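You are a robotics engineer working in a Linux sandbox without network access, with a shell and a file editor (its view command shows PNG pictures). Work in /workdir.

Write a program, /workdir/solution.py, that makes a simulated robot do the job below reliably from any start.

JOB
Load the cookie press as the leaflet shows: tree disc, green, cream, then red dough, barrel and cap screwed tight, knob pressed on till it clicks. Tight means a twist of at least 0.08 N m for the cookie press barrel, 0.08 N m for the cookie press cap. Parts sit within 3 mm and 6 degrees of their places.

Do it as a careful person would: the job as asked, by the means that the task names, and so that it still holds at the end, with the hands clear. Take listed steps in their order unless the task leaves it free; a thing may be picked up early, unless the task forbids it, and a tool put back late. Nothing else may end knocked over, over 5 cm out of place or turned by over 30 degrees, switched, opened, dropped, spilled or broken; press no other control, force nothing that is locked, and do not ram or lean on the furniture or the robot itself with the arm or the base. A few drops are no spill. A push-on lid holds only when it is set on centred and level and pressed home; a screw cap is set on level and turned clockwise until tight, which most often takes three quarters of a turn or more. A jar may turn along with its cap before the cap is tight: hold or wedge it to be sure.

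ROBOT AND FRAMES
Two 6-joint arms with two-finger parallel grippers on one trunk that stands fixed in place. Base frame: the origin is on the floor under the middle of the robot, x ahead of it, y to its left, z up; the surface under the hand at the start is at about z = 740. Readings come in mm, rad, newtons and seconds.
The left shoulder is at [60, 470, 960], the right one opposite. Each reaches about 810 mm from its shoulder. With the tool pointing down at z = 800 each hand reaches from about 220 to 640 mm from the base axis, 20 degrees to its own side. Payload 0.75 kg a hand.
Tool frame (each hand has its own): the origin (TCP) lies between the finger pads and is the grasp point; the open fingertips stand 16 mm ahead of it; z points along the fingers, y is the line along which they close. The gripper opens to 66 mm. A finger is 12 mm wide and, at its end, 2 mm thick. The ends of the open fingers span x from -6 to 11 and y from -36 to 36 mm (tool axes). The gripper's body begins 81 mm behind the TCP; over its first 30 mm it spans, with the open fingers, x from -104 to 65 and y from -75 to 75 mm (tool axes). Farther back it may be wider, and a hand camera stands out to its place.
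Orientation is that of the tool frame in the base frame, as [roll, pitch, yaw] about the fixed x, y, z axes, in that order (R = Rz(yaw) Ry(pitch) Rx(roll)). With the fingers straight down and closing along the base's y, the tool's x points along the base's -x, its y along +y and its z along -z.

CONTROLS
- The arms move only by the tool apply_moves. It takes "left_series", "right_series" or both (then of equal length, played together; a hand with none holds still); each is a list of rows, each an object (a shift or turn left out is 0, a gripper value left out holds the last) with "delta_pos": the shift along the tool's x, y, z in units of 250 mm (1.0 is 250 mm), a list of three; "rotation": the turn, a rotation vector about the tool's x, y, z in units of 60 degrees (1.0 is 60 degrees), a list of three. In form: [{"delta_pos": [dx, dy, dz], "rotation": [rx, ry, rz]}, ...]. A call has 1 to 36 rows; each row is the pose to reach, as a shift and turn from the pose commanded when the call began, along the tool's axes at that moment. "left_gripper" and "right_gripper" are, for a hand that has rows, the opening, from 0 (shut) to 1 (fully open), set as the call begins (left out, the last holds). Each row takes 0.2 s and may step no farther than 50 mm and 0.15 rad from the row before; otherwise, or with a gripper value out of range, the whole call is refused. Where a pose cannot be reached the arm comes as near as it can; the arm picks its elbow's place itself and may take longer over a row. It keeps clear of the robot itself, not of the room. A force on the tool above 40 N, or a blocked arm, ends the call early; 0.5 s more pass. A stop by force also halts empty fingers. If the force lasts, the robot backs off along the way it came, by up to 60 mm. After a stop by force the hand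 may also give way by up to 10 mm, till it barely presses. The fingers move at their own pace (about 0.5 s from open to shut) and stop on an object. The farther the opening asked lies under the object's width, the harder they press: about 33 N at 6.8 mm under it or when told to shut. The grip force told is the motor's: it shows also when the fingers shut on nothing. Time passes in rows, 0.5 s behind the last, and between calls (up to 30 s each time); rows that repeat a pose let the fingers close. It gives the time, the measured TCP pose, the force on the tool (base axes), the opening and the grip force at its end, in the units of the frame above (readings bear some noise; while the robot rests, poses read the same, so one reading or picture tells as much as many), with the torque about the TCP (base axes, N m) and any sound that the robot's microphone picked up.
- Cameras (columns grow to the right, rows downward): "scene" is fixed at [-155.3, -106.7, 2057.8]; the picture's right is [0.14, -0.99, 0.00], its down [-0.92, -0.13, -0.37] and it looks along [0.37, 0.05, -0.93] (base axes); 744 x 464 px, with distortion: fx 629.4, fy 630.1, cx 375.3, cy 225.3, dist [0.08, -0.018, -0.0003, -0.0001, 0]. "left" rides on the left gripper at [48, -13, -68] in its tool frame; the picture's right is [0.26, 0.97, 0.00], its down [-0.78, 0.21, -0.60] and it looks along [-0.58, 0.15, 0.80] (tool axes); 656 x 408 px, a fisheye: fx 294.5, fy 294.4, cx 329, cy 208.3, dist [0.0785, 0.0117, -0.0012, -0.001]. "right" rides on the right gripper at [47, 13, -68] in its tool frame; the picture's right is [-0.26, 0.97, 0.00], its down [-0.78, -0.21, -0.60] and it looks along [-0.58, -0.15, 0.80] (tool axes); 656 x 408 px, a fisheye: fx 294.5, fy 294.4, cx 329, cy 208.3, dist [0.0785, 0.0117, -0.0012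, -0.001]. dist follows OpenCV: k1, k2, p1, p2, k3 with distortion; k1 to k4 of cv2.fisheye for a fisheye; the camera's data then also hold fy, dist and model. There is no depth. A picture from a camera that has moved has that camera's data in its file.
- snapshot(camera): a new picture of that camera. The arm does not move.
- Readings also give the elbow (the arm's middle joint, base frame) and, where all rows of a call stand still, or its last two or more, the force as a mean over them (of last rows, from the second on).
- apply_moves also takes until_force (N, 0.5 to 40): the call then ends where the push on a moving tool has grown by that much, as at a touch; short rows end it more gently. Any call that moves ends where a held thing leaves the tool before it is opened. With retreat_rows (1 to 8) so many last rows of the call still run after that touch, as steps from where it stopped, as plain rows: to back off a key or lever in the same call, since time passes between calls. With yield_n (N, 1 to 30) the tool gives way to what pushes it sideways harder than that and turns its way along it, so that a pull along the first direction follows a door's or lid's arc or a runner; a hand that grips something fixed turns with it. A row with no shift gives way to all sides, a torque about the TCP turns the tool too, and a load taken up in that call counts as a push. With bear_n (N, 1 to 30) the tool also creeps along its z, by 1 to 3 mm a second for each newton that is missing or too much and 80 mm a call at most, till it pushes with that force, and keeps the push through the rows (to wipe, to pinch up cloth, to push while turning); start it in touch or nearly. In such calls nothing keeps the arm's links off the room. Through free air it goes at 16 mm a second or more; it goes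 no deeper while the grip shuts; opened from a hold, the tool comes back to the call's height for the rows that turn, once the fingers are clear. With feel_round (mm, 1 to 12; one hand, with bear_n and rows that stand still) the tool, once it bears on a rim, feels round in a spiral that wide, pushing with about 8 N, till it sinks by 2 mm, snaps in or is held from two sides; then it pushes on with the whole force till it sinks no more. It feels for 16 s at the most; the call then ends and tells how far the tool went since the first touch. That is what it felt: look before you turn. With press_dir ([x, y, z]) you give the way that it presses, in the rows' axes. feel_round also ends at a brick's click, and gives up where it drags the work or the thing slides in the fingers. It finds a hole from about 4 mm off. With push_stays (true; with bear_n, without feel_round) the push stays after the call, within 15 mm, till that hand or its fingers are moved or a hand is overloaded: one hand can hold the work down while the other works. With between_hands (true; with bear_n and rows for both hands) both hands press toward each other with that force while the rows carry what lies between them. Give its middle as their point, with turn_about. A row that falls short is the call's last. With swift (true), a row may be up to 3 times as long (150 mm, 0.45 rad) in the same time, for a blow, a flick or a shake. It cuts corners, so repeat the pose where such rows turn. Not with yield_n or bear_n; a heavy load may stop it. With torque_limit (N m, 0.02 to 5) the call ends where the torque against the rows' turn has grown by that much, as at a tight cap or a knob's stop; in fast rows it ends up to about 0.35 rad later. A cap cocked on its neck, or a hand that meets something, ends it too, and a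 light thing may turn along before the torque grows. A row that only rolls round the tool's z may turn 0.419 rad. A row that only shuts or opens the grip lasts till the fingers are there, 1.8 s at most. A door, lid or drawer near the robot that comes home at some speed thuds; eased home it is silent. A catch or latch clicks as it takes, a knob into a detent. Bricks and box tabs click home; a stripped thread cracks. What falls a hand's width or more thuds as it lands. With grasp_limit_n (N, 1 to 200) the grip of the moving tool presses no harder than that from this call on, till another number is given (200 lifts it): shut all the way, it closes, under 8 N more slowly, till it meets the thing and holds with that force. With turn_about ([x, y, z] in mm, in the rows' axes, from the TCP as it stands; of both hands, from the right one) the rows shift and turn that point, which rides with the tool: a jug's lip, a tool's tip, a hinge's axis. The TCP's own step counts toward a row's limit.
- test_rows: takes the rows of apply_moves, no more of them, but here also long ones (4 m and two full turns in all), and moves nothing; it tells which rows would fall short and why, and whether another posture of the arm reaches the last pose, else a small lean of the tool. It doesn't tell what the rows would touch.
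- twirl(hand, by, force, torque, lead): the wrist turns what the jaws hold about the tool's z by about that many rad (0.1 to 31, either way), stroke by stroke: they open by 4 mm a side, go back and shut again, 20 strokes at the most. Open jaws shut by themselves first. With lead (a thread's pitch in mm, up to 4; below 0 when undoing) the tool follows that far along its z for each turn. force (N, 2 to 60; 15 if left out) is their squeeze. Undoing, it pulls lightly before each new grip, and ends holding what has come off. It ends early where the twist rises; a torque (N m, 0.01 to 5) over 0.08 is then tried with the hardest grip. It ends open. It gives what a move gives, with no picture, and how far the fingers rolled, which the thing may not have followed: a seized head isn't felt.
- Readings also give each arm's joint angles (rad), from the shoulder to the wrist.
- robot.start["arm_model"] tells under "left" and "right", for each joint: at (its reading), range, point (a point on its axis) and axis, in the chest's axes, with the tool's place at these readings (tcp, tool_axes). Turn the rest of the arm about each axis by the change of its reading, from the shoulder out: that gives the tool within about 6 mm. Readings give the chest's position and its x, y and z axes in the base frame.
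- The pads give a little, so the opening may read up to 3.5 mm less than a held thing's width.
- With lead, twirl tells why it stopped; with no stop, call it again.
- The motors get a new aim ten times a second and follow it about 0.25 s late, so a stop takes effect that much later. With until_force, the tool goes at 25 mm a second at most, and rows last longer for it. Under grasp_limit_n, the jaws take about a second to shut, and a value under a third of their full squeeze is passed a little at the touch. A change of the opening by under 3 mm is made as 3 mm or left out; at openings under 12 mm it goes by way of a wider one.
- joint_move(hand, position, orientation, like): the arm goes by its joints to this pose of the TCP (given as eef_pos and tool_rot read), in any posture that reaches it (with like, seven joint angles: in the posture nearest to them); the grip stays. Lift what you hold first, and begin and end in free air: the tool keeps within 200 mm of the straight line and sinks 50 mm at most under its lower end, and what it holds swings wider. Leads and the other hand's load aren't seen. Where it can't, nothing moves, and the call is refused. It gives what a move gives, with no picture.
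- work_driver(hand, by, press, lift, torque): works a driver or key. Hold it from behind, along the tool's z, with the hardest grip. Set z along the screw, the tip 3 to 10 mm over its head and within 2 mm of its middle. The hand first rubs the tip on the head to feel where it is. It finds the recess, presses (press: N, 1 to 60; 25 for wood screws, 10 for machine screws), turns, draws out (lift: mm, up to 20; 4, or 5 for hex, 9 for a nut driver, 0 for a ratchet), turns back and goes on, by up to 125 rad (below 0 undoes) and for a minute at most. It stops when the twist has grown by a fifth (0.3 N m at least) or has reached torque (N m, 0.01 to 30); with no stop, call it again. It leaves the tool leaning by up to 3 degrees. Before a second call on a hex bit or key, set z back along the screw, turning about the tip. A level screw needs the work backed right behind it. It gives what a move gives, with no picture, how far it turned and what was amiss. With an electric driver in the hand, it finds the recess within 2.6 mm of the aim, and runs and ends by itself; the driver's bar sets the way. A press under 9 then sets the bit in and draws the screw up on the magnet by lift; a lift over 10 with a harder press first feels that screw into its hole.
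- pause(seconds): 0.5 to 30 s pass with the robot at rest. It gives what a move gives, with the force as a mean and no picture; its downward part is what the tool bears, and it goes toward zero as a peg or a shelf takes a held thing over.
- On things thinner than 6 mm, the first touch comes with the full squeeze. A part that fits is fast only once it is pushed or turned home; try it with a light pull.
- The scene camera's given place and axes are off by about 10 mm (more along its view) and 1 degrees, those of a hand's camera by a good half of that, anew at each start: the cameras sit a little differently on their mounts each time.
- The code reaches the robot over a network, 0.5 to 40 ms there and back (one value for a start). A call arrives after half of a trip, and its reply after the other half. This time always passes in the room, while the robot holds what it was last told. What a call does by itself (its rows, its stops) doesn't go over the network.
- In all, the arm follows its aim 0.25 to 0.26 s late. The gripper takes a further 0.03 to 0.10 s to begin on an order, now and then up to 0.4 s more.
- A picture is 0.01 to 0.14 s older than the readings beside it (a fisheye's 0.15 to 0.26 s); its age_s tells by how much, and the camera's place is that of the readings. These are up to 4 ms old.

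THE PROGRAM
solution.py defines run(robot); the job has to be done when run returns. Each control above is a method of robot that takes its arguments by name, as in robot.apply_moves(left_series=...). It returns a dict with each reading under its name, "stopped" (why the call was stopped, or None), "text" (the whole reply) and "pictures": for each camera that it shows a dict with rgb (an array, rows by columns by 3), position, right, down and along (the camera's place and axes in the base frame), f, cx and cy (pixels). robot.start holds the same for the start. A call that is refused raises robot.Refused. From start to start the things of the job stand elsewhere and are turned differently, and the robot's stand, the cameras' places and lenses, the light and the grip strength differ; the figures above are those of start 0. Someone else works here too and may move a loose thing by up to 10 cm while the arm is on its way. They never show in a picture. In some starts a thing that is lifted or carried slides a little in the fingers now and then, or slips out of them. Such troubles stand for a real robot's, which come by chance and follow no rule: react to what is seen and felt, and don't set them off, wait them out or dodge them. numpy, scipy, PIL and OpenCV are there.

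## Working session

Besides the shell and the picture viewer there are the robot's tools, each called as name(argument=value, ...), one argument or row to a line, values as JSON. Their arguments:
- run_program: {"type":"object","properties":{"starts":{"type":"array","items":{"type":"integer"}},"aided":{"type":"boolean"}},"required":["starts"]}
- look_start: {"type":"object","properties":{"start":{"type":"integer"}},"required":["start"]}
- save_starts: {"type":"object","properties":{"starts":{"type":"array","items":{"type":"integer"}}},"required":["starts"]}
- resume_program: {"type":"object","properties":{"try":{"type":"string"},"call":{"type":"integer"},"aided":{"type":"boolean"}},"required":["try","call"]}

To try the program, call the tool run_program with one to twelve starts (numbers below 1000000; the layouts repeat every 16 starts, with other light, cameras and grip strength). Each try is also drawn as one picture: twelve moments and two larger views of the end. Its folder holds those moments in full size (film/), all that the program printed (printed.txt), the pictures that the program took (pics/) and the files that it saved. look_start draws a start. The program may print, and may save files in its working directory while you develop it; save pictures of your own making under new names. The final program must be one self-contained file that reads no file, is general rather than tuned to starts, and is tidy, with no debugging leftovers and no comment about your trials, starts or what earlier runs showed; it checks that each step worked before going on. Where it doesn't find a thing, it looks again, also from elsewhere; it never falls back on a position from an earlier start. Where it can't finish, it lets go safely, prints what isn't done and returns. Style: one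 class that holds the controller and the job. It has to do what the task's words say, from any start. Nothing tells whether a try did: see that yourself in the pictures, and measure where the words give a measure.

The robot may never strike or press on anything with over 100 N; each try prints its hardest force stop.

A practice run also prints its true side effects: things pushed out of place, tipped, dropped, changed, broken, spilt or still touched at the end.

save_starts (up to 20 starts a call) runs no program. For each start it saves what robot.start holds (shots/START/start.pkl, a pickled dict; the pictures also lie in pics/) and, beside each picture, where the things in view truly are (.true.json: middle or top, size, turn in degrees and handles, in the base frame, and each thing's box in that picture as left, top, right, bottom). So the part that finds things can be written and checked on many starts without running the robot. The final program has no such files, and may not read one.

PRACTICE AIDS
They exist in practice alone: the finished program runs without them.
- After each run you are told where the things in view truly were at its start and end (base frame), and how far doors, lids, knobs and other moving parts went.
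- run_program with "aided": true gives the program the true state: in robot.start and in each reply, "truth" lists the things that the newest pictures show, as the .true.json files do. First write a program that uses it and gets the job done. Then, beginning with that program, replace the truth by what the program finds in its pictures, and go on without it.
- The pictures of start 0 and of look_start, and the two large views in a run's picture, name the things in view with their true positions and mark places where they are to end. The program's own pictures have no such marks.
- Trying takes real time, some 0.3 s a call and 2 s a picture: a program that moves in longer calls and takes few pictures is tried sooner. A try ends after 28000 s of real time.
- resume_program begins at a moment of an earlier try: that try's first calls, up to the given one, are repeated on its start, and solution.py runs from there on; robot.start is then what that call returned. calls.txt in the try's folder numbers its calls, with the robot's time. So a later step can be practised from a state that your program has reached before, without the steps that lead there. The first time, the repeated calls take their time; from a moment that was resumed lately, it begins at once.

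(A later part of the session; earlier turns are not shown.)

```bash
cd /workdir && ls && wc -l src/* && cat build.py && cat src/55_const.py src/75_fit.py
```

```text
__pycache__
ba.pkl
build.py
dev.py
devwrap.py
dv.py
exp.py
fing.pkl
kin.py
mot.py
pics
press.py
py
rec.py
runs
shapes.py
shots
solution.py
src
start0
tools
views.pkl
vis.py
  161 src/10_kin.py
  150 src/20_shapes.py
  228 src/30_camera.py
  164 src/40_find.py
  190 src/50_plan.py
   13 src/55_const.py
  176 src/60_motion.py
  143 src/65_survey.py
  118 src/70_handle.py
  189 src/75_fit.py
  224 src/80_job.py
    4 src/90_main.py
 1760 total
import glob
s=''.join(open(f).read()+('\n' if not f.split('/')[-1].startswith(('6','7','8')) else '') for f in sorted(glob.glob('/workdir/src/*.py')))
import re
s=re.sub(r'\n{4,}','\n\n\n',s).rstrip()+'\n'
open('/workdir/press.py','w').write(s); print(s.count('\n'),'lines')
# Survey views: the spot aimed at, from the board's middle (ahead, to the arm's own side); the tool's
# azimuth, tilt and roll; the camera's distance.
SURVEY = [(-60, 320, 0, 0, 0, 330), (100, 300, 0, 0.1, 0, 330), (0, 250, 0, 0, 1.5, 310), (-110, 170, 0.3, 0.15, 2.7, 330),
          (110, 130, 0.2, 0.2, 0, 330), (-60, 50, 0.3, 0, 0, 320), (60, 60, 1.0, 0.45, 0.9, 380), (-20, 180, 0.5, 0, -1.6, 310),
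          (60, 200, -0.4, 0.4, 0, 430)]

# Height of each part's underside over the foot's, when it is fitted, and of the barrel's mouth.
SEATS = {"foot": 0, "disc": 11, "barrel": 14, "green": 14, "cream": 42, "red": 70, "plunger": 98, "cap": 127, "knob": 185.5}
MOUTH = 139.0
TIGHT = 0.16  # N m, twice what is asked
SHOULDER_ONLY = np.eye(6)[1]
# Where a part is tried after it has landed on a rim, in the tool's x and y.
DITHER = [(0, 0), (0, 0), (1, 0), (-1, 0), (0, 1), (0, -1), (1.8, 0.8), (-1.8, -0.8), (1.8, -0.8), (-1.8, 0.8)]
    # ------------------------------------------------------------ work on the press

    @property
    def press(self):
        return self.parts["foot"]

    def set_fitted(self, names):
        """Notes which parts belong to the press."""
        self.fitted = names
        layers = [(PARTS[name][0], SEATS[name]) for name in ["foot"] + names]
        rigid = [layer for layer in layers if layer[0] in ("foot", "barrel", "cap")]
        self.press.shape = make_shape("press" if "barrel" in names else "foot", rigid, [x for x in layers if x not in rigid])
        for name in names:
            self.parts.pop(name, None)

    def work_axes(self, arm, height):
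        """Tool axes for work straight over the press, rolled away from tall neighbours if need be."""
        rolls = np.array([0, 0.5, -0.5, 1, -1, 1.5, -1.5])
        axes = pointing(np.full(len(rolls), bearing(arm.hand, self.press.base)), 0.0, rolls)
        cost = pose_cost(arm, self.press.base + UP * height, axes, 66, balls_of(self.others("foot")), self.board)
        return axes[(cost + 0.05 * abs(rolls)).argmin()]

    def inspect(self, arm):
        """Measures the press with the empty hand from three places above it."""
        axes, views = self.work_axes(arm, self.press.shape.height), []
        for x, y, z in ((-26, -13 * SIDE[arm.hand], 70), (-8, 22, 42), (-8, -22, 42)):
            p = on_axis(self.press, self.press.shape.height) + axes @ [x, y, -z]
            if views:
                self.play(arm, self.line(arm, p, axes) + [solve(arm, p, axes)] * 2)
            else:
                self.travel(arm, solve(arm, p, axes), 66)
            views.append(self.watch(arm))
            self.refit("foot", views, 14.0 if len(views) == 1 else 1.0)
        self.press_views = views

    def at_seat(self, name):
        """Fits a part at its seat in the press, from the views of the last inspection."""
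        kind, seat = PARTS[name][0], on_axis(self.press, SEATS[name])
        below = make_shape("foot", [("foot", 0)], [(PARTS[part][0], SEATS[part]) for part in self.fitted if part != name])
        screens, lean = [make_body(below, self.press.base, self.press.axis)], 0.2 if kind == "disc" else 0.02
        body = search_body(make_body(SHAPES[kind], seat), self.press_views, lattice(np.eye(3), (1.5, 1.5, 8), 0.75), screens)
        return fit_body(body, self.press_views, (1, 1, 2, lean, lean, lean), others=screens, reaches=(4, 3, 2))

    def seated(self, name):
        """Whether the last inspection shows a part at its seat: a dough by its colour, the others by their edges."""
        if PARTS[name][0] == "dough":
            top = ring(self.press, SEATS[name] + SHAPES["dough"].height, 3.5)
            return share_of(name, self.press_views[0], top, 0.2) > 0.6 and not self.in_mouth(name)
        body = self.at_seat(name)
        rise = middle(body)[2] - on_axis(self.press, SEATS[name] + body.shape.height / 2)[2]
        if name == "disc" and (rise > 5 or not self.in_mouth(name)):
            return False
        return body.match > 0.37 and abs(rise) < 10 and body.axis[2] > 0.99

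    def in_mouth(self, name):
        """Whether a dough's colour fills the barrel's mouth, or the disc's shows in the foot."""
        if name == "disc":
            return share_of(name, self.press_views[0], ring(self.press, 20, 17), 0.25) > 0.3
        mouth = ring(self.press, MOUTH + 3, 15)
        return name in HUES and all(share_of(name, view, mouth, 0.14) > 0.85 for view in self.press_views[1:])

    def tamp(self, arm, level):
        """Lowers the fingertips on a wedged part, twice crosswise, pushing it lightly down to a level."""
        for roll in (0.0, 1.5):
            axes = self.work_axes(arm, level) @ turn(2, roll)
            p = on_axis(self.press, level) - axes @ [4, 0, 16]
            self.travel(arm, solve(arm, p + UP * 40, axes), 22)
            for height in range(24, -1, -4):
                self.play(arm, self.line(arm, p + UP * height) + [solve(arm, p + UP * height, axes)])
                if tool_pose(arm)[0][2] > p[2] + height + 5:
                    break
            self.lift(arm, 40)

    def present(self, arm, mouth):
        """Brings the held part over a mouth on the press and measures both. Returns the mouth and the tool's axes."""
        kept, shape = self.press, arm.held.body.shape
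        target = make_body(shape, mouth)
        p, axes = tool_for(arm.held.body, target, self.work_axes(arm, mouth[2] - kept.base[2]))
        self.travel(arm, solve(arm, p + axes @ [-14, 14, -35], axes))
        views = [self.watch(arm)]
        self.ease(arm, p + axes @ [-16, -8, -30], axes, UP * 5)
        views.append(self.snap(arm))
        self.gauge(arm, views)
        slide = norm(middle(arm.held.body) - middle(grasped(shape, 0)))
        if slide > 10 or abs(arm.held.body.axis[0]) > (0.07 if shape.kind in ("barrel", "cap") else 0.25):
            raise Trouble("the %s has slid in the fingers" % arm.held.name)
        if norm(self.refit("foot", views[-1:]).base - kept.base) < 2.0:
            self.parts["foot"] = kept
        target.base = mouth + self.press.base - kept.base
        return target.base, tool_for(arm.held.body, target, axes)[1]

    def height_of(self, arm, tip=0.0):
        return on_axis(placed(arm.held.body, *tool_pose(arm)), tip)[2]

    def aim(self, arm, mouth, axes, tip=0.0, gap=4.0):
        """Stops the held part's point at height tip a gap above the mouth, so that the shoulder alone lowers it in."""
        point, reach = on_axis(arm.held.body, tip), radius(arm.hand, mouth)
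        goal = solve(arm, mouth - axes @ point, axes) - SHOULDER_ONLY * gap / reach
        for i in range(16):
            self.ease(arm, *tool_pose(arm, goal), learn=max(0.6 - 0.1 * i, 0.25))
            p, now = tool_pose(arm, arm.q + SHOULDER_ONLY * (self.height_of(arm, tip) - mouth[2]) / reach)
            if norm((p + now @ point - mouth)[:2]) < 0.3 + 0.03 * i:
                return
        raise Trouble("the arm doesn't come to rest over the press")

    def sink(self, arm, level, tip=0.0):
        """Lowers the held part's point to a level with the shoulder alone; returns how far it stays above."""
        drop = SHOULDER_ONLY * (self.height_of(arm, tip) - level) / radius(arm.hand, tool_pose(arm)[0])
        self.play(arm, [arm.goal + drop * t for t in (0.25, 0.5, 0.75, 1, 1)])
        return self.height_of(arm, tip) - level

    def enter(self, arm, mouth, axes, depth, tip=0.0):
        """Lowers the held part into a mouth, trying a little to each side where it lands on the rim."""
        for x, y in DITHER:
            self.aim(arm, mouth + axes @ [x, y, 0], axes, tip)
            if self.sink(arm, mouth[2] - depth, tip) < depth - 2.5:
                return
            self.check_grip(arm)
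        raise Trouble("the %s doesn't go in" % arm.held.name)

    def bear(self, arm, force):
        """Pushes down with about that force from where the arm stands."""
        if not arm.push:
            arm.goal = arm.q
        arm.push, arm.way = force, np.array([0, 1.0, 1, 0, 0, 0])
        self.play(arm, [arm.goal] * 3)

    def screw_down(self, arm):
        """Turns the held part clockwise, stroke by stroke, till the wrist lags for good; returns whether it did."""
        roll, lags = np.eye(6)[5] * SIDE[arm.hand], []
        for stroke in range(5):
            if stroke:
                self.grip(arm, 66)
                self.play(arm, self.swing(arm, arm.goal - roll * (2.6 + arm.goal @ roll)))
                self.grip(arm, 0)
                self.check_grip(arm)
            self.bear(arm, 12)
            tight = False
            while arm.goal @ roll < 2.3 and not tight:
                self.play(arm, self.swing(arm, arm.goal + roll * min(0.87, 2.6 - arm.goal @ roll)))
                lags.append((arm.goal - arm.q) @ roll)
                tight = len(lags) > 6 and min(lags[-3:]) * STIFFNESS[5] > TIGHT
            self.yield_to_work(arm)
            if tight:
                break
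        return tight

    def foot_follows(self, arm):
        """Lifts the barrel a little and looks whether the foot comes along; if so, both are set down again."""
        p = tool_pose(arm)[0]
        self.lift(arm, 26, 4)
        self.play(arm, [arm.goal] * 2)
        self.check_grip(arm)
        rise, end = tool_pose(arm)[0][2] - p[2], placed(arm.held.body, *tool_pose(arm)).base
        foot = make_body(SHAPES["foot"], np.r_[end[:2], self.press.base[2] + rise / 2])
        seen = search_body(foot, [self.snap(arm)], lattice(np.eye(3), (8, 8, rise / 2 + 5), 1.0))
        if seen.base[2] < foot.base[2]:
            self.press.base[:2] = seen.base[:2]
            return False
        self.lift(arm, -28, 4)
        self.play(arm, [arm.goal] * 2)
        self.yield_to_work(arm)
        return True

    def take_hold(self, arm, name):
        """Grasps a part that sits loosely on the press, unless the hand has it already."""
        if not arm.held:
            self.confirm(arm, name)
            self.close_on(arm, name, self.at_seat(name), 0, tool_pose(arm)[1])

    def withdraw(self, arm):
        """Lets go of a fitted part and takes the hand up."""
        if arm.held.name in ("barrel", "cap"):
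            self.press.base[:2] = middle(placed(arm.held.body, *tool_pose(arm)))[:2]
        self.let_go(arm)
        self.lift(arm, max(on_axis(self.press, self.press.shape.height)[2] + 40 - tool_pose(arm)[0][2], 25), 20)

    def confirm(self, arm, name):
        """Looks whether a part is at its seat, and helps one along that has stuck on the way."""
        for _ in range(3):
            self.inspect(arm)
            if self.seated(name):
                return
            if not self.in_mouth(name):
                break
            self.tamp(arm, SEATS[name] + 3 if name == "disc" else MOUTH)
        self.set_fitted([part for part in self.fitted if part != name])
        raise Trouble("the %s is not at its seat" % name)
```

```bash
cd /workdir && cat src/80_job.py src/90_main.py
```

```text
    # ------------------------------------------------------------ the steps

    def offer(self, arm, name, level, either_end=False):
        """Fetches a part and holds it over the press, which is measured first if that is still to do."""
        if not self.press_views:
            self.inspect(arm)
        centre = on_axis(self.at_seat("plunger"), SHAPES["plunger"].height) if level is None else on_axis(self.press, level)
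        self.fetch(name, arm, either_end)
        return self.present(arm, centre)

    def fit_disc(self, name):
        arm = self.left
        if name not in self.fitted:
            self.shift("foot", self.station_for_barrel)
            self.aim(arm, *self.offer(arm, name, SHAPES["foot"].height + 5), gap=0.0)
            self.set_fitted([name])
            self.withdraw(arm)
        self.confirm(arm, name)

    def fit_barrel(self, name):
        """Screws the barrel in. Its ends look alike, so it is turned over if the first one doesn't bite."""
        arm = self.left
        for _ in range(4):
            if name not in self.fitted:
                self.shift("foot", self.station_for_barrel)
                self.enter(arm, *self.offer(arm, name, SHAPES["foot"].height, either_end=not self.ends_known), 6)
                self.set_fitted(self.fitted + [name])
            self.take_hold(arm, name)
            tight, self.press_views = self.screw_down(arm), []
            if self.foot_follows(arm):
                self.withdraw(arm)
                if tight:
                    return
            else:
                self.set_fitted(self.fitted[:-1])
                arm.held.body, arm.held.grasp, self.ends_known = flipped(arm.held.body), len(GRASPS[name]) - 1, True
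                self.put(arm, self.plan(name, fitter=arm))
                self.confirm(arm, "disc")
        raise Trouble("the barrel doesn't get tight")

    def station_for_barrel(self, spots):
        return station_cost(self.left, spots, 785, 935)

    def station_for_loading(self, spots):
        """The cost of each spot for work by the right arm, with the left one able to reach the rod."""
        return station_cost(self.right, spots, 890, 1005) + np.where(radius("left", spots) < 755, 0, np.inf)

    def move_press(self):
        """Takes the press to where it can be loaded, after clearing that place."""
        if np.isfinite(self.station_for_loading(self.press.base + lattice(np.eye(3), (15, 15, 0), 15.0))).any() and self.cleared:
            return
        spots = free_spots(self.board, 30.0)
        near = {name: norm(spots[:, :2] - middle(body)[:2]) for name, body in self.parts.items() if name != "foot"}
        cost = self.station_for_loading(spots)
        for name, distance in near.items():
            cost += np.where(distance < 110, 1 if name in SEATS else np.inf, np.maximum(170 - distance, 0) * 0.002)
        station = spots[cost.argmin()]
        for name in near:
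            if near[name][cost.argmin()] < 110:
                self.shift(name, lambda spots: station_cost(self.right, spots, 770, 860)
                           + np.where(norm((spots - station)[:, :2]) > 140, 0, np.inf))
        self.shift("foot", lambda spots: np.where(norm((spots - station)[:, :2]) < 10, 0, np.inf))
        self.cleared, self.press_views = True, []

    def fit_dough(self, name):
        arm = self.right
        if name not in self.fitted:
            self.move_press()
            self.enter(arm, *self.offer(arm, name, MOUTH, either_end=True), 6)
            self.set_fitted(self.fitted + [name])
            self.lift(arm, on_axis(self.press, MOUTH)[2] + 19 - tool_pose(arm)[0][2], 3)
            self.withdraw(arm)
        self.confirm(arm, name)

    def fit_plunger(self, name):
        arm = self.right
        if name not in self.fitted:
            self.move_press()
            self.enter(arm, *self.offer(arm, name, MOUTH), 6)
            self.set_fitted(self.fitted + [name])
            self.lift(arm, on_axis(self.press, SEATS[name])[2] + 3 - self.height_of(arm), 5)
            self.withdraw(arm)
        self.confirm(arm, name)

    def fit_cap(self, name):
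        arm = self.right
        if name not in self.fitted:
            self.move_press()
            top, axes = self.offer(arm, name, None)
            self.enter(arm, top, axes, 6, tip=15)
            self.set_fitted(self.fitted + [name])
            mouth = on_axis(self.press, MOUTH)
            self.play(arm, self.line(arm, tool_for(arm.held.body, make_body(SHAPES[name], mouth + UP * 18), axes)[0], axes, 6))
            self.enter(arm, mouth, axes, 6)
        self.take_hold(arm, name)
        if not self.screw_down(arm):
            raise Trouble("the cap doesn't get tight")
        self.withdraw(arm)
        self.confirm(arm, name)

    def clamp_rod(self, arm):
        """Holds the rod from the side, the fingers resting on the cap, so that the dough is spared the push."""
        axes, boss = pointing(bearing(arm.hand, self.press.base), np.pi / 2), SEATS["cap"] + SHAPES["cap"].height
        self.play(arm, self.swing(arm, solve(arm, on_axis(self.press, boss + 18) - axes[:, 2] * 110, axes)))
        self.ease(arm, on_axis(self.press, boss - 15) - axes[:, 2] * 85, axes)
        view = self.snap(arm)
        seen = search_body(self.press, [view], lattice(axes, (7, 7, 6), 1.0))
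        seen = fit_body(seen, [view], (3, 3, 2, 0.01, 0.01, 0.01), axes)
        p = on_axis(seen, boss + 17) - axes[:, 2] * 6
        self.play(arm, self.line(arm, p - axes[:, 2] * 60, axes), **{arm.hand + "_gripper": 0.6})
        self.ease(arm, p, axes, unit(UP - axes[:, 2]) * 8, learn=0)
        self.grip(arm, 17)
        self.lift(arm, -18, 3)
        self.play(arm, [arm.goal] * 3, **{arm.hand + "_gripper": 0.0})
        self.play(arm, [arm.goal] * 3)
        if not 7 < arm.width < 14:
            raise Trouble("the rod is not between the fingers")

    def unclamp_rod(self, arm):
        self.play(arm, [arm.goal] * 2, **{arm.hand + "_gripper": 17 / 66})
        self.yield_to_work(arm)
        self.lift(arm, 8, 3)
        self.grip(arm, 40)
        self.back_off(arm, 110)
        self.play(arm, self.swing(arm, self.park_pose(arm)))

    def fit_knob(self, name):
        arm = self.right
        if name not in self.fitted:
            self.move_press()
            top, axes = self.offer(arm, name, None)
            self.enter(arm, top, axes, 6)
            self.set_fitted(self.fitted + [name])
            self.heard = ""
            self.sink(arm, top[2] - 9)
        if "snap" not in self.heard:
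            self.take_hold(arm, name)
            try:
                self.clamp_rod(self.left)
                for force in range(8, 37, 4):
                    if "snap" not in self.heard:
                        self.bear(arm, force)
                self.yield_to_work(arm)
                self.withdraw(arm)
            finally:
                self.unclamp_rod(self.left)
        if "snap" not in self.heard:
            raise Trouble("the knob has not clicked")
        if arm.held:
            self.withdraw(arm)
        self.confirm(arm, name)

    def free_hands(self):
        """Lets go of what is fitted or lost, takes both hands up and sets down what they still hold."""
        for arm in self.arms:
            if arm.push:
                self.yield_to_work(arm)
            held = arm.held
            if held and (held.name in self.fitted or not self.holds(arm)):
                self.let_go(arm)
                if held.name not in self.fitted:
                    self.parts[held.name].doubt = 100.0
            height = tool_pose(arm)[0][2]
            if height < 1000:
                self.play(arm, self.line(arm, *tool_pose(arm, self.raised(arm, arm.goal, height + 60)), step=8))
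        for arm in self.arms:
            if arm.held:
                self.put(arm, self.plan(arm.held.name, spot_cost=lambda spots: station_cost(arm, spots, 770, 900)))

    def recover(self, trouble, name):
        """Frees the hands after a trouble in a part's step and finds out where everything is now."""
        if isinstance(trouble, Lost):
            self.parts[trouble.name].doubt = 100.0
        self.free_hands()
        body = self.parts.get(name)
        if name not in self.fitted and not self.press.doubt and (not body or norm((middle(body) - self.press.base)[:2]) < 40):
            self.inspect(self.left if name in ("disc", "barrel") else self.right)
            if self.seated(name) or self.in_mouth(name):
                self.set_fitted(self.fitted + [name])
        self.press_views = []
        doubtful = [part for part, body in self.parts.items() if body.doubt]
        if len(doubtful) == 1:
            self.look_for(doubtful[0])
        else:
            self.look_round()
        if isinstance(trouble, Blocked):
            self.make_room(trouble.name)

    def load(self, name, step):
        """Runs one step, and again after each trouble."""
        trouble = None
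        for _ in range(7):
            try:
                if trouble:
                    self.recover(trouble, name)
                return step(name)
            except (Trouble, self.robot.Refused, ValueError) as new:
                trouble = new
        raise trouble

    def stand_down(self):
        """Leaves the hands empty and clear of the work."""
        for _ in range(2):
            try:
                self.free_hands()
                for arm in self.arms:
                    self.follow_route(arm, self.park_pose(arm), 66, 2)
                return
            except Exception as error:
                print("Trouble in standing down: %s." % error)

    def run(self):
        steps = {"disc": self.fit_disc, "barrel": self.fit_barrel, "green": self.fit_dough, "cream": self.fit_dough,
                 "red": self.fit_dough, "plunger": self.fit_plunger, "cap": self.fit_cap, "knob": self.fit_knob}
        try:
            self.survey()
            for name in list(steps):
                self.load(name, steps[name])
                del steps[name]
            print("The cookie press is loaded.")
        except Exception as error:
            print("Stopped, as %s. Not fitted: %s." % (error, ", ".join(steps)))
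        self.stand_down()



def run(robot):
    CookiePressLoader(robot).run()
```

```bash
cd /workdir && cat src/60_motion.py src/65_survey.py
```

```text
# ---------------------------------------------------------------- the job


class Trouble(Exception):
    """A step did not go as planned; it is begun again after a new look."""


class Lost(Trouble):
    """A part on the board is not where it was thought to be."""

    def __init__(self, name):
        super().__init__("the %s is not where it was" % name)
        self.name = name


class Blocked(Trouble):
    """Neither hand can get at a part where it lies."""

    def __init__(self, name):
        super().__init__("there is no way to take the %s" % name)
        self.name = name


class CookiePressLoader:
    """Drives both arms by their hand cameras and loads the press step by step."""

    def __init__(self, robot):
        self.robot, self.reply = robot, robot.start
        self.left, self.right = self.arms = [self.make_arm(hand) for hand in SIDE]
        self.board = None
        self.parts, self.pedestals, self.fitted, self.press_views = {}, [], [], []
        self.heard, self.cleared, self.ends_known = "", False, False

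    def make_arm(self, hand):
        start, q = self.robot.start, read_joints(hand, self.robot.start)
        picture, (p, axes) = start["pictures"][hand], forward(hand, q)[:2]
        camera = Rotation.from_matrix(np.c_[picture["right"], picture["down"], picture["along"]]).as_matrix()
        return Record(hand=hand, q=q, goal=q, aim=None, way=np.zeros(6), trim=np.zeros(6), push=0.0, held=None, stops=[],
                      width=start[hand + "_width"], balance=np.ones(3), model=np.zeros(len(MODEL_SPREAD)),
                      mount=(axes.T @ (picture["position"] - p), axes.T @ camera))

    # ------------------------------------------------------------ motion

    def note(self, reply):
        self.reply = reply
        self.heard += "".join(line for line in reply["text"].splitlines() if line.startswith("heard"))
        for arm in self.arms:
            arm.q, arm.width = read_joints(arm.hand, reply), reply[arm.hand + "_width"]

    def anchor(self, arm):
        """Commands the arm to where it stands, so that later rows start from a known pose."""
        arm.goal, arm.way, arm.push = arm.q, np.zeros(6), 0.0
        arm.aim = arm.goal - trail(arm, arm.goal)
        p, axes = forward(arm.hand, arm.aim)[:2]
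        try:
            self.note(self.robot.joint_move(hand=arm.hand, position=p.tolist(), like=np.insert(arm.aim, 2, 0).tolist(),
                                            orientation=Rotation.from_matrix(axes).as_euler("xyz").tolist()))
        except self.robot.Refused:
            arm.aim = arm.q

    def play(self, arm, goals, **options):
        """Leads the joints through goals, aiming off for droop and friction. None relaxes them where they are."""
        aims = [arm.aim]
        for goal in goals:
            if goal is None:
                arm.way = np.zeros(6)
            else:
                arm.way, arm.goal = np.clip(arm.way + (goal - arm.goal) / 0.002, -1, 1), goal
            last, aim = aims[-1], arm.goal - trail(arm, arm.goal)
            p, axes = forward(arm.hand, np.array([last, aim]))[:2]
            count = int(max(norm(p[1] - p[0]) / 42, norm(unrot(axes[0].T @ axes[1])) / 0.13)) + 1
            aims += [last + (aim - last) * (i + 1) / count for i in range(count)]
        for first in range(0, len(aims) - 1, 36):
            p, axes = forward(arm.hand, np.array(aims[first:first + 37]))[:2]
            rows = [{"delta_pos": (axes[0].T @ (p[i] - p[0]) / 250).tolist(),
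                     "rotation": (unrot(axes[0].T @ axes[i]) / np.radians(60)).tolist()} for i in range(1, len(p))]
            self.note(self.robot.apply_moves(**{arm.hand + "_series": rows}, **options))
            if self.reply["stopped"] or "hand out of reach" in self.reply["text"]:
                reason = self.reply["stopped"] or "a move fell short"
                for each in self.arms:
                    self.anchor(each)
                if "left the tool" not in reason:
                    arm.stops.append(tool_pose(arm))
                    raise Trouble(reason)
                if arm.held:
                    arm.held.dropped = True
                    raise Trouble("the %s has slipped from the hand" % arm.held.name)
                nearest = np.argmin([np.inf if goal is None else abs(goal - arm.q).max() for goal in goals])
                return self.play(arm, goals[nearest:], **options)
        arm.aim = aims[-1]

    def line(self, arm, p, axes=None, step=25.0, start=None):
        """Joint goals that take the tool straight to a pose."""
        p0, axes0 = tool_pose(arm, arm.goal if start is None else start)
        spin = np.zeros(3) if axes is None else unrot(axes0.T @ axes)
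        count = int(max(norm(p - p0) / step, norm(spin) / 0.1)) + 1
        t = np.arange(1, count + 1)[:, None] / count
        goals = solve(arm, p0 + (p - p0) * t, axes0 @ rot(spin * t))
        if np.isnan(goals).any():
            raise Trouble("a pose is out of reach")
        return list(goals)

    def swing(self, arm, goal, start=None):
        """Joint goals that turn all joints evenly to a posture."""
        start = arm.goal if start is None else start
        p, axes = forward(arm.hand, np.linspace(start, goal, 9))[:2]
        angle = norm(unrot(np.swapaxes(axes[:-1], 1, 2) @ axes[1:])).max()
        return list(np.linspace(start, goal, int(8 * max(norm(np.diff(p, axis=0)).max() / 30, angle / 0.11)) + 2)[1:])

    def grip(self, arm, width, force=200):
        self.play(arm, [None])
        self.play(arm, [None], **{arm.hand + "_gripper": min(width / 66, 1.0)}, grasp_limit_n=force)

    def snap(self, arm):
        return make_view(arm, self.robot.snapshot(camera=arm.hand)["pictures"][arm.hand])

    def ease(self, arm, p, axes, back=UP * 14, learn=0.5):
        """Comes to rest at a pose from a little way back, each joint beyond its friction."""
        goal = solve(arm, p, axes)
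        lead = solve(arm, p + back, axes) - goal
        if np.isnan(lead).any():
            raise Trouble("a pose is out of reach")
        lead = np.where(lead < -0.002, -1, 1) * np.maximum(abs(lead), [0.006, 0.01, 0.01, 0.012, 0.012, 0.012])
        ramp = [goal + lead * t for t in (1, 0.7, 0.45, 0.25, 0.1, 0, 0, 0)]
        self.play(arm, self.line(arm, *tool_pose(arm, ramp[0]))[:-1] + ramp + [None])
        arm.trim = np.clip(arm.trim + learn * (arm.q - goal), -0.015, 0.015)

    def yield_to_work(self, arm):
        """Takes all strain off an arm that touches something, leaving it where it is."""
        arm.goal, arm.push = arm.q, 0.0
        self.play(arm, [None, None])

    def raised(self, arm, q, level):
        """The posture with the tool lifted to a level, drawn in toward the shoulder as far as it must be."""
        p, axes = tool_pose(arm, q)
        inward = -heading(bearing(arm.hand, p)) * np.arange(0, 200, 15.0)[:, None]
        options = solve(arm, p + UP * max(level - p[2], 0) + inward, np.tile(axes, (len(inward), 1, 1)))
        able = (options[:, 2] > min(q[2], 0.6) - 0.01) & (abs(options - q).max(1) < 1.2)
        return options[able.argmax()] if able.any() else q

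    def room_along(self, arm, postures, balls):
        """The least gap that the hand and what it holds keep from everything on a path."""
        p, axes = tool_pose(arm, np.array(postures))
        gap = clearance(p, axes, arm.width if arm.held else 66, balls, self.board).min()
        for *centre, size in balls_of([arm.held.body] if arm.held else []):
            points = p + axes @ centre
            gap = min(gap, headroom(self.board, points).min() - size, (norm(points[:, None] - balls[:, :3]) - balls[:, 3]).min() - size)
        return gap

    def travel(self, arm, goal, opening=None, rest=2):
        """Goes to a posture by the lowest way that is clear: up, across and down."""
        if np.isnan(goal).any():
            raise Trouble("a pose is out of reach")
        for other in self.arms:
            if other is not arm and not other.held and abs(other.goal - self.park_pose(other)).max() > 0.1:
                self.follow_route(other, self.park_pose(other), 66, 0)
        self.follow_route(arm, goal, opening, rest)

    def follow_route(self, arm, goal, opening, rest):
        balls, routes = balls_of([*self.parts.values(), *self.pedestals]), []
        for level in (0, 830, 860, 890, 920, 950, 985, 1020, 1060, 1100):
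            up, down = self.raised(arm, arm.goal, level), self.raised(arm, goal, level)
            crossing = self.swing(arm, down, up)
            routes.append((self.room_along(arm, crossing, balls), self.swing(arm, up) + crossing + self.swing(arm, goal, down)))
            if routes[-1][0] > 18:
                break
        options = {} if opening is None or arm.held else {arm.hand + "_gripper": opening / 66}
        self.play(arm, max(routes, key=lambda route: route[0])[1] + [goal] * rest, **options)

    def back_off(self, arm, distance):
        p, axes = tool_pose(arm, arm.goal)
        self.play(arm, self.line(arm, p - axes[:, 2] * distance, step=15))

    def lift(self, arm, height, step=12.0):
        self.play(arm, self.line(arm, tool_pose(arm, arm.goal)[0] + UP * height, step=step))

    # ------------------------------------------------------------ looking

    def park_pose(self, arm):
        return solve(arm, np.array([250.0, -470 * SIDE[arm.hand], 1040.0]), pointing(0.0))

    def viewpoint(self, arm, target, azimuth, tilt, roll, distance):
        """A posture whose camera has the target well in view, leaning the tool out as far as it must."""
        for lean in np.arange(0, 1.2, 0.1):
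            axes = rot(np.cross(heading(bearing(arm.hand, target)), UP) * lean) @ pointing(azimuth, tilt, roll)
            ray = axes @ unit(np.array([-0.38, 0.1 * -SIDE[arm.hand], 1.0]))
            q = solve(arm, target - ray * distance - axes @ arm.mount[0], axes)
            if within_limits(q):
                return q
        return None

    def viewpoints(self, arm, wishes):
        """Postures for those of the wished views that keep the hand well above everything."""
        extra = max([865.0] + [on_axis(body, body.shape.height)[2] for body in self.parts.values()]) - 865
        postures = [self.viewpoint(arm, *wish[:-1], wish[-1] + extra) for wish in wishes]
        poses = [(q, tool_pose(arm, q)[0]) for q in postures if q is not None]
        return [q for q, p in poses if p[2] > 925 + extra and p[0] < self.board[0] + 65 + (p[2] - TABLE_Z) * 0.72]

    def board_postures(self, arm, shift=(0, 0)):
        s = SIDE[arm.hand]
        return self.viewpoints(arm, [(np.r_[self.board[:2] + shift + [ahead, -s * aside], BOARD_Z], s * azimuth, tilt, s * roll, distance)
                                     for ahead, aside, azimuth, tilt, roll, distance in SURVEY])

    def survey_views(self, arm, postures):
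        views = []
        for i, q in enumerate(postures):
            self.play(arm, self.swing(arm, q) + [q, q], **{arm.hand + "_gripper": 1.0 if i % 3 == 0 else 0.2})
            views.append(self.snap(arm))
        self.play(arm, self.swing(arm, self.park_pose(arm)), **{arm.hand + "_gripper": 1.0})
        return views

    def survey(self):
        """Looks the board over with both hand cameras, calibrates the arms by it and finds the parts."""
        for arm in self.arms:
            self.anchor(arm)
            self.play(arm, self.line(arm, np.r_[tool_pose(arm)[0][:2], max(tool_pose(arm)[0][2], 1040)]))
            self.play(arm, self.swing(arm, self.park_pose(arm)))
        views = []
        for arm in self.arms:
            s = SIDE[arm.hand]
            mine = self.survey_views(arm, [solve(arm, np.array([x, -s * y, 1040.0]), pointing(0.0))
                                           for x, y in ((230, 390), (400, 300), (260, 100))])
            find_mount(arm, mine)
            views += mine
        self.board = find_board(views)
        for arm in self.arms:
            views += self.survey_views(arm, self.board_postures(arm))
        calibrate(self.arms, views, self.board, [], (60, 40, 25, 15, 8, 4, 3))
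        for arm in self.arms:
            arm.balance = find_balance([view for view in views if view.arm is arm], self.board)
        missing = self.locate(PARTS, views)
        landmarks = [body for body in self.parts.values() if body.axis[2] > 0.999 and body.match > 0.5]
        for body in landmarks:
            body.axis, body.base[2] = UP, np.round(body.base[2], -1)
        calibrate(self.arms, views, self.board, landmarks, (4, 3, 2, 2))
        if missing:
            self.look_round()
        self.pedestals = [self.parts[name] for name in ("disc", "flower", "star") if name in self.parts]

    def locate(self, names, views):
        """Confirms the named parts where they were, or else searches the views for them. Returns those not surely found."""
        chart, sought, unsure = tint_map(views, self.board), {}, []
        for name in names:
            old = self.parts.pop(name, None)
            body = old and find_again(old, views, self.others(name))
            if body:
                self.parts[name] = body
            else:
                sought[name] = old
        for name, old in sought.items():
            shape = old.shape if old else SHAPES[PARTS[name][0]]
            body = find_part(name, shape, views, self.board, chart, self.others(name), [middle(old)] if old else [])
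            if body or old:
                self.parts[name] = body or old
            if not body or body.match < sure_match(shape):
                unsure.append(name)
        return unsure

    def views_from(self, arm, postures):
        views = []
        for i, q in enumerate(postures):
            self.travel(arm, q, 66 if i % 3 == 0 else 14)
            views.append(self.snap(arm))
        return views

    def look_round(self):
        """Looks for all loose parts again, and once more from elsewhere if one is missing."""
        names, views = [name for name in PARTS if name not in self.fitted], []
        for shift in ((25, 30), (-70, -40)):
            if names:
                for arm in self.arms:
                    views += self.views_from(arm, self.board_postures(arm, shift))
                names = self.locate(names, views)
        for name in names:
            if name not in SEATS:
                self.parts.pop(name, None)
            elif name not in self.parts:
                raise Trouble("the %s is nowhere to be seen" % name)
            else:
                self.parts[name].doubt = 0.0

    def look_for(self, name):
        """Searches for a part round the place where it was last seen, and then all over the board."""
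        spot = np.r_[middle(self.parts[name])[:2], BOARD_Z]
        arm = min(self.arms, key=lambda arm: radius(arm.hand, spot))
        azimuth = bearing(arm.hand, spot)
        views = self.views_from(arm, self.viewpoints(arm, [(spot + heading(azimuth + angle) * 50, azimuth, 0.0, roll, 350)
                                                           for angle, roll in ((0, 0), (1.6, 0.7), (3.1, 0), (-1.6, -0.7))]))
        if len(views) < 3 or self.locate([name], views):
            self.look_round()

    def watch(self, arm):
        """Takes a picture and makes sure that no bare board shows in it where a part should be."""
        view = self.snap(arm)
        near = {name: body for name, body in self.parts.items() if norm(middle(body) - view.eye) < 350 and not body.doubt}
        bodies, masked = [*near.values()] + ([placed(arm.held.body, *tool_pose(arm))] if arm.held else []), Record(**vars(view))
        mask_fingers(masked, [body for body in bodies if body.shape.kind in ("barrel", "press")])
        for name, body in near.items():
            if is_missing(body, masked):
                raise Lost(name)
        return view

    def others(self, name):
        return [body for other, body in self.parts.items() if other != name]

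    def screens(self, name, view):
        """The bodies that may hide a part in a view, with the one in that hand."""
        near = [body for body in self.others(name) if norm(middle(body) - middle(self.parts[name])) < 220]
        return near + ([placed(view.arm.held.body, *tool_pose(view.arm, view.q))] if view.arm.held else [])

    def refit(self, name, views, reach=7.0):
        """Finds a part again in close views, near where it was."""
        body, screens = self.parts[name], self.screens(name, views[-1])
        body = settle_fit(search_body(body, views, lattice(np.eye(3), (reach, reach, 0), 0.7), screens), views, screens)
        if body.match < 0.7 * sure_match(body.shape):
            raise Lost(name)
        self.parts[name] = body
        return body
```

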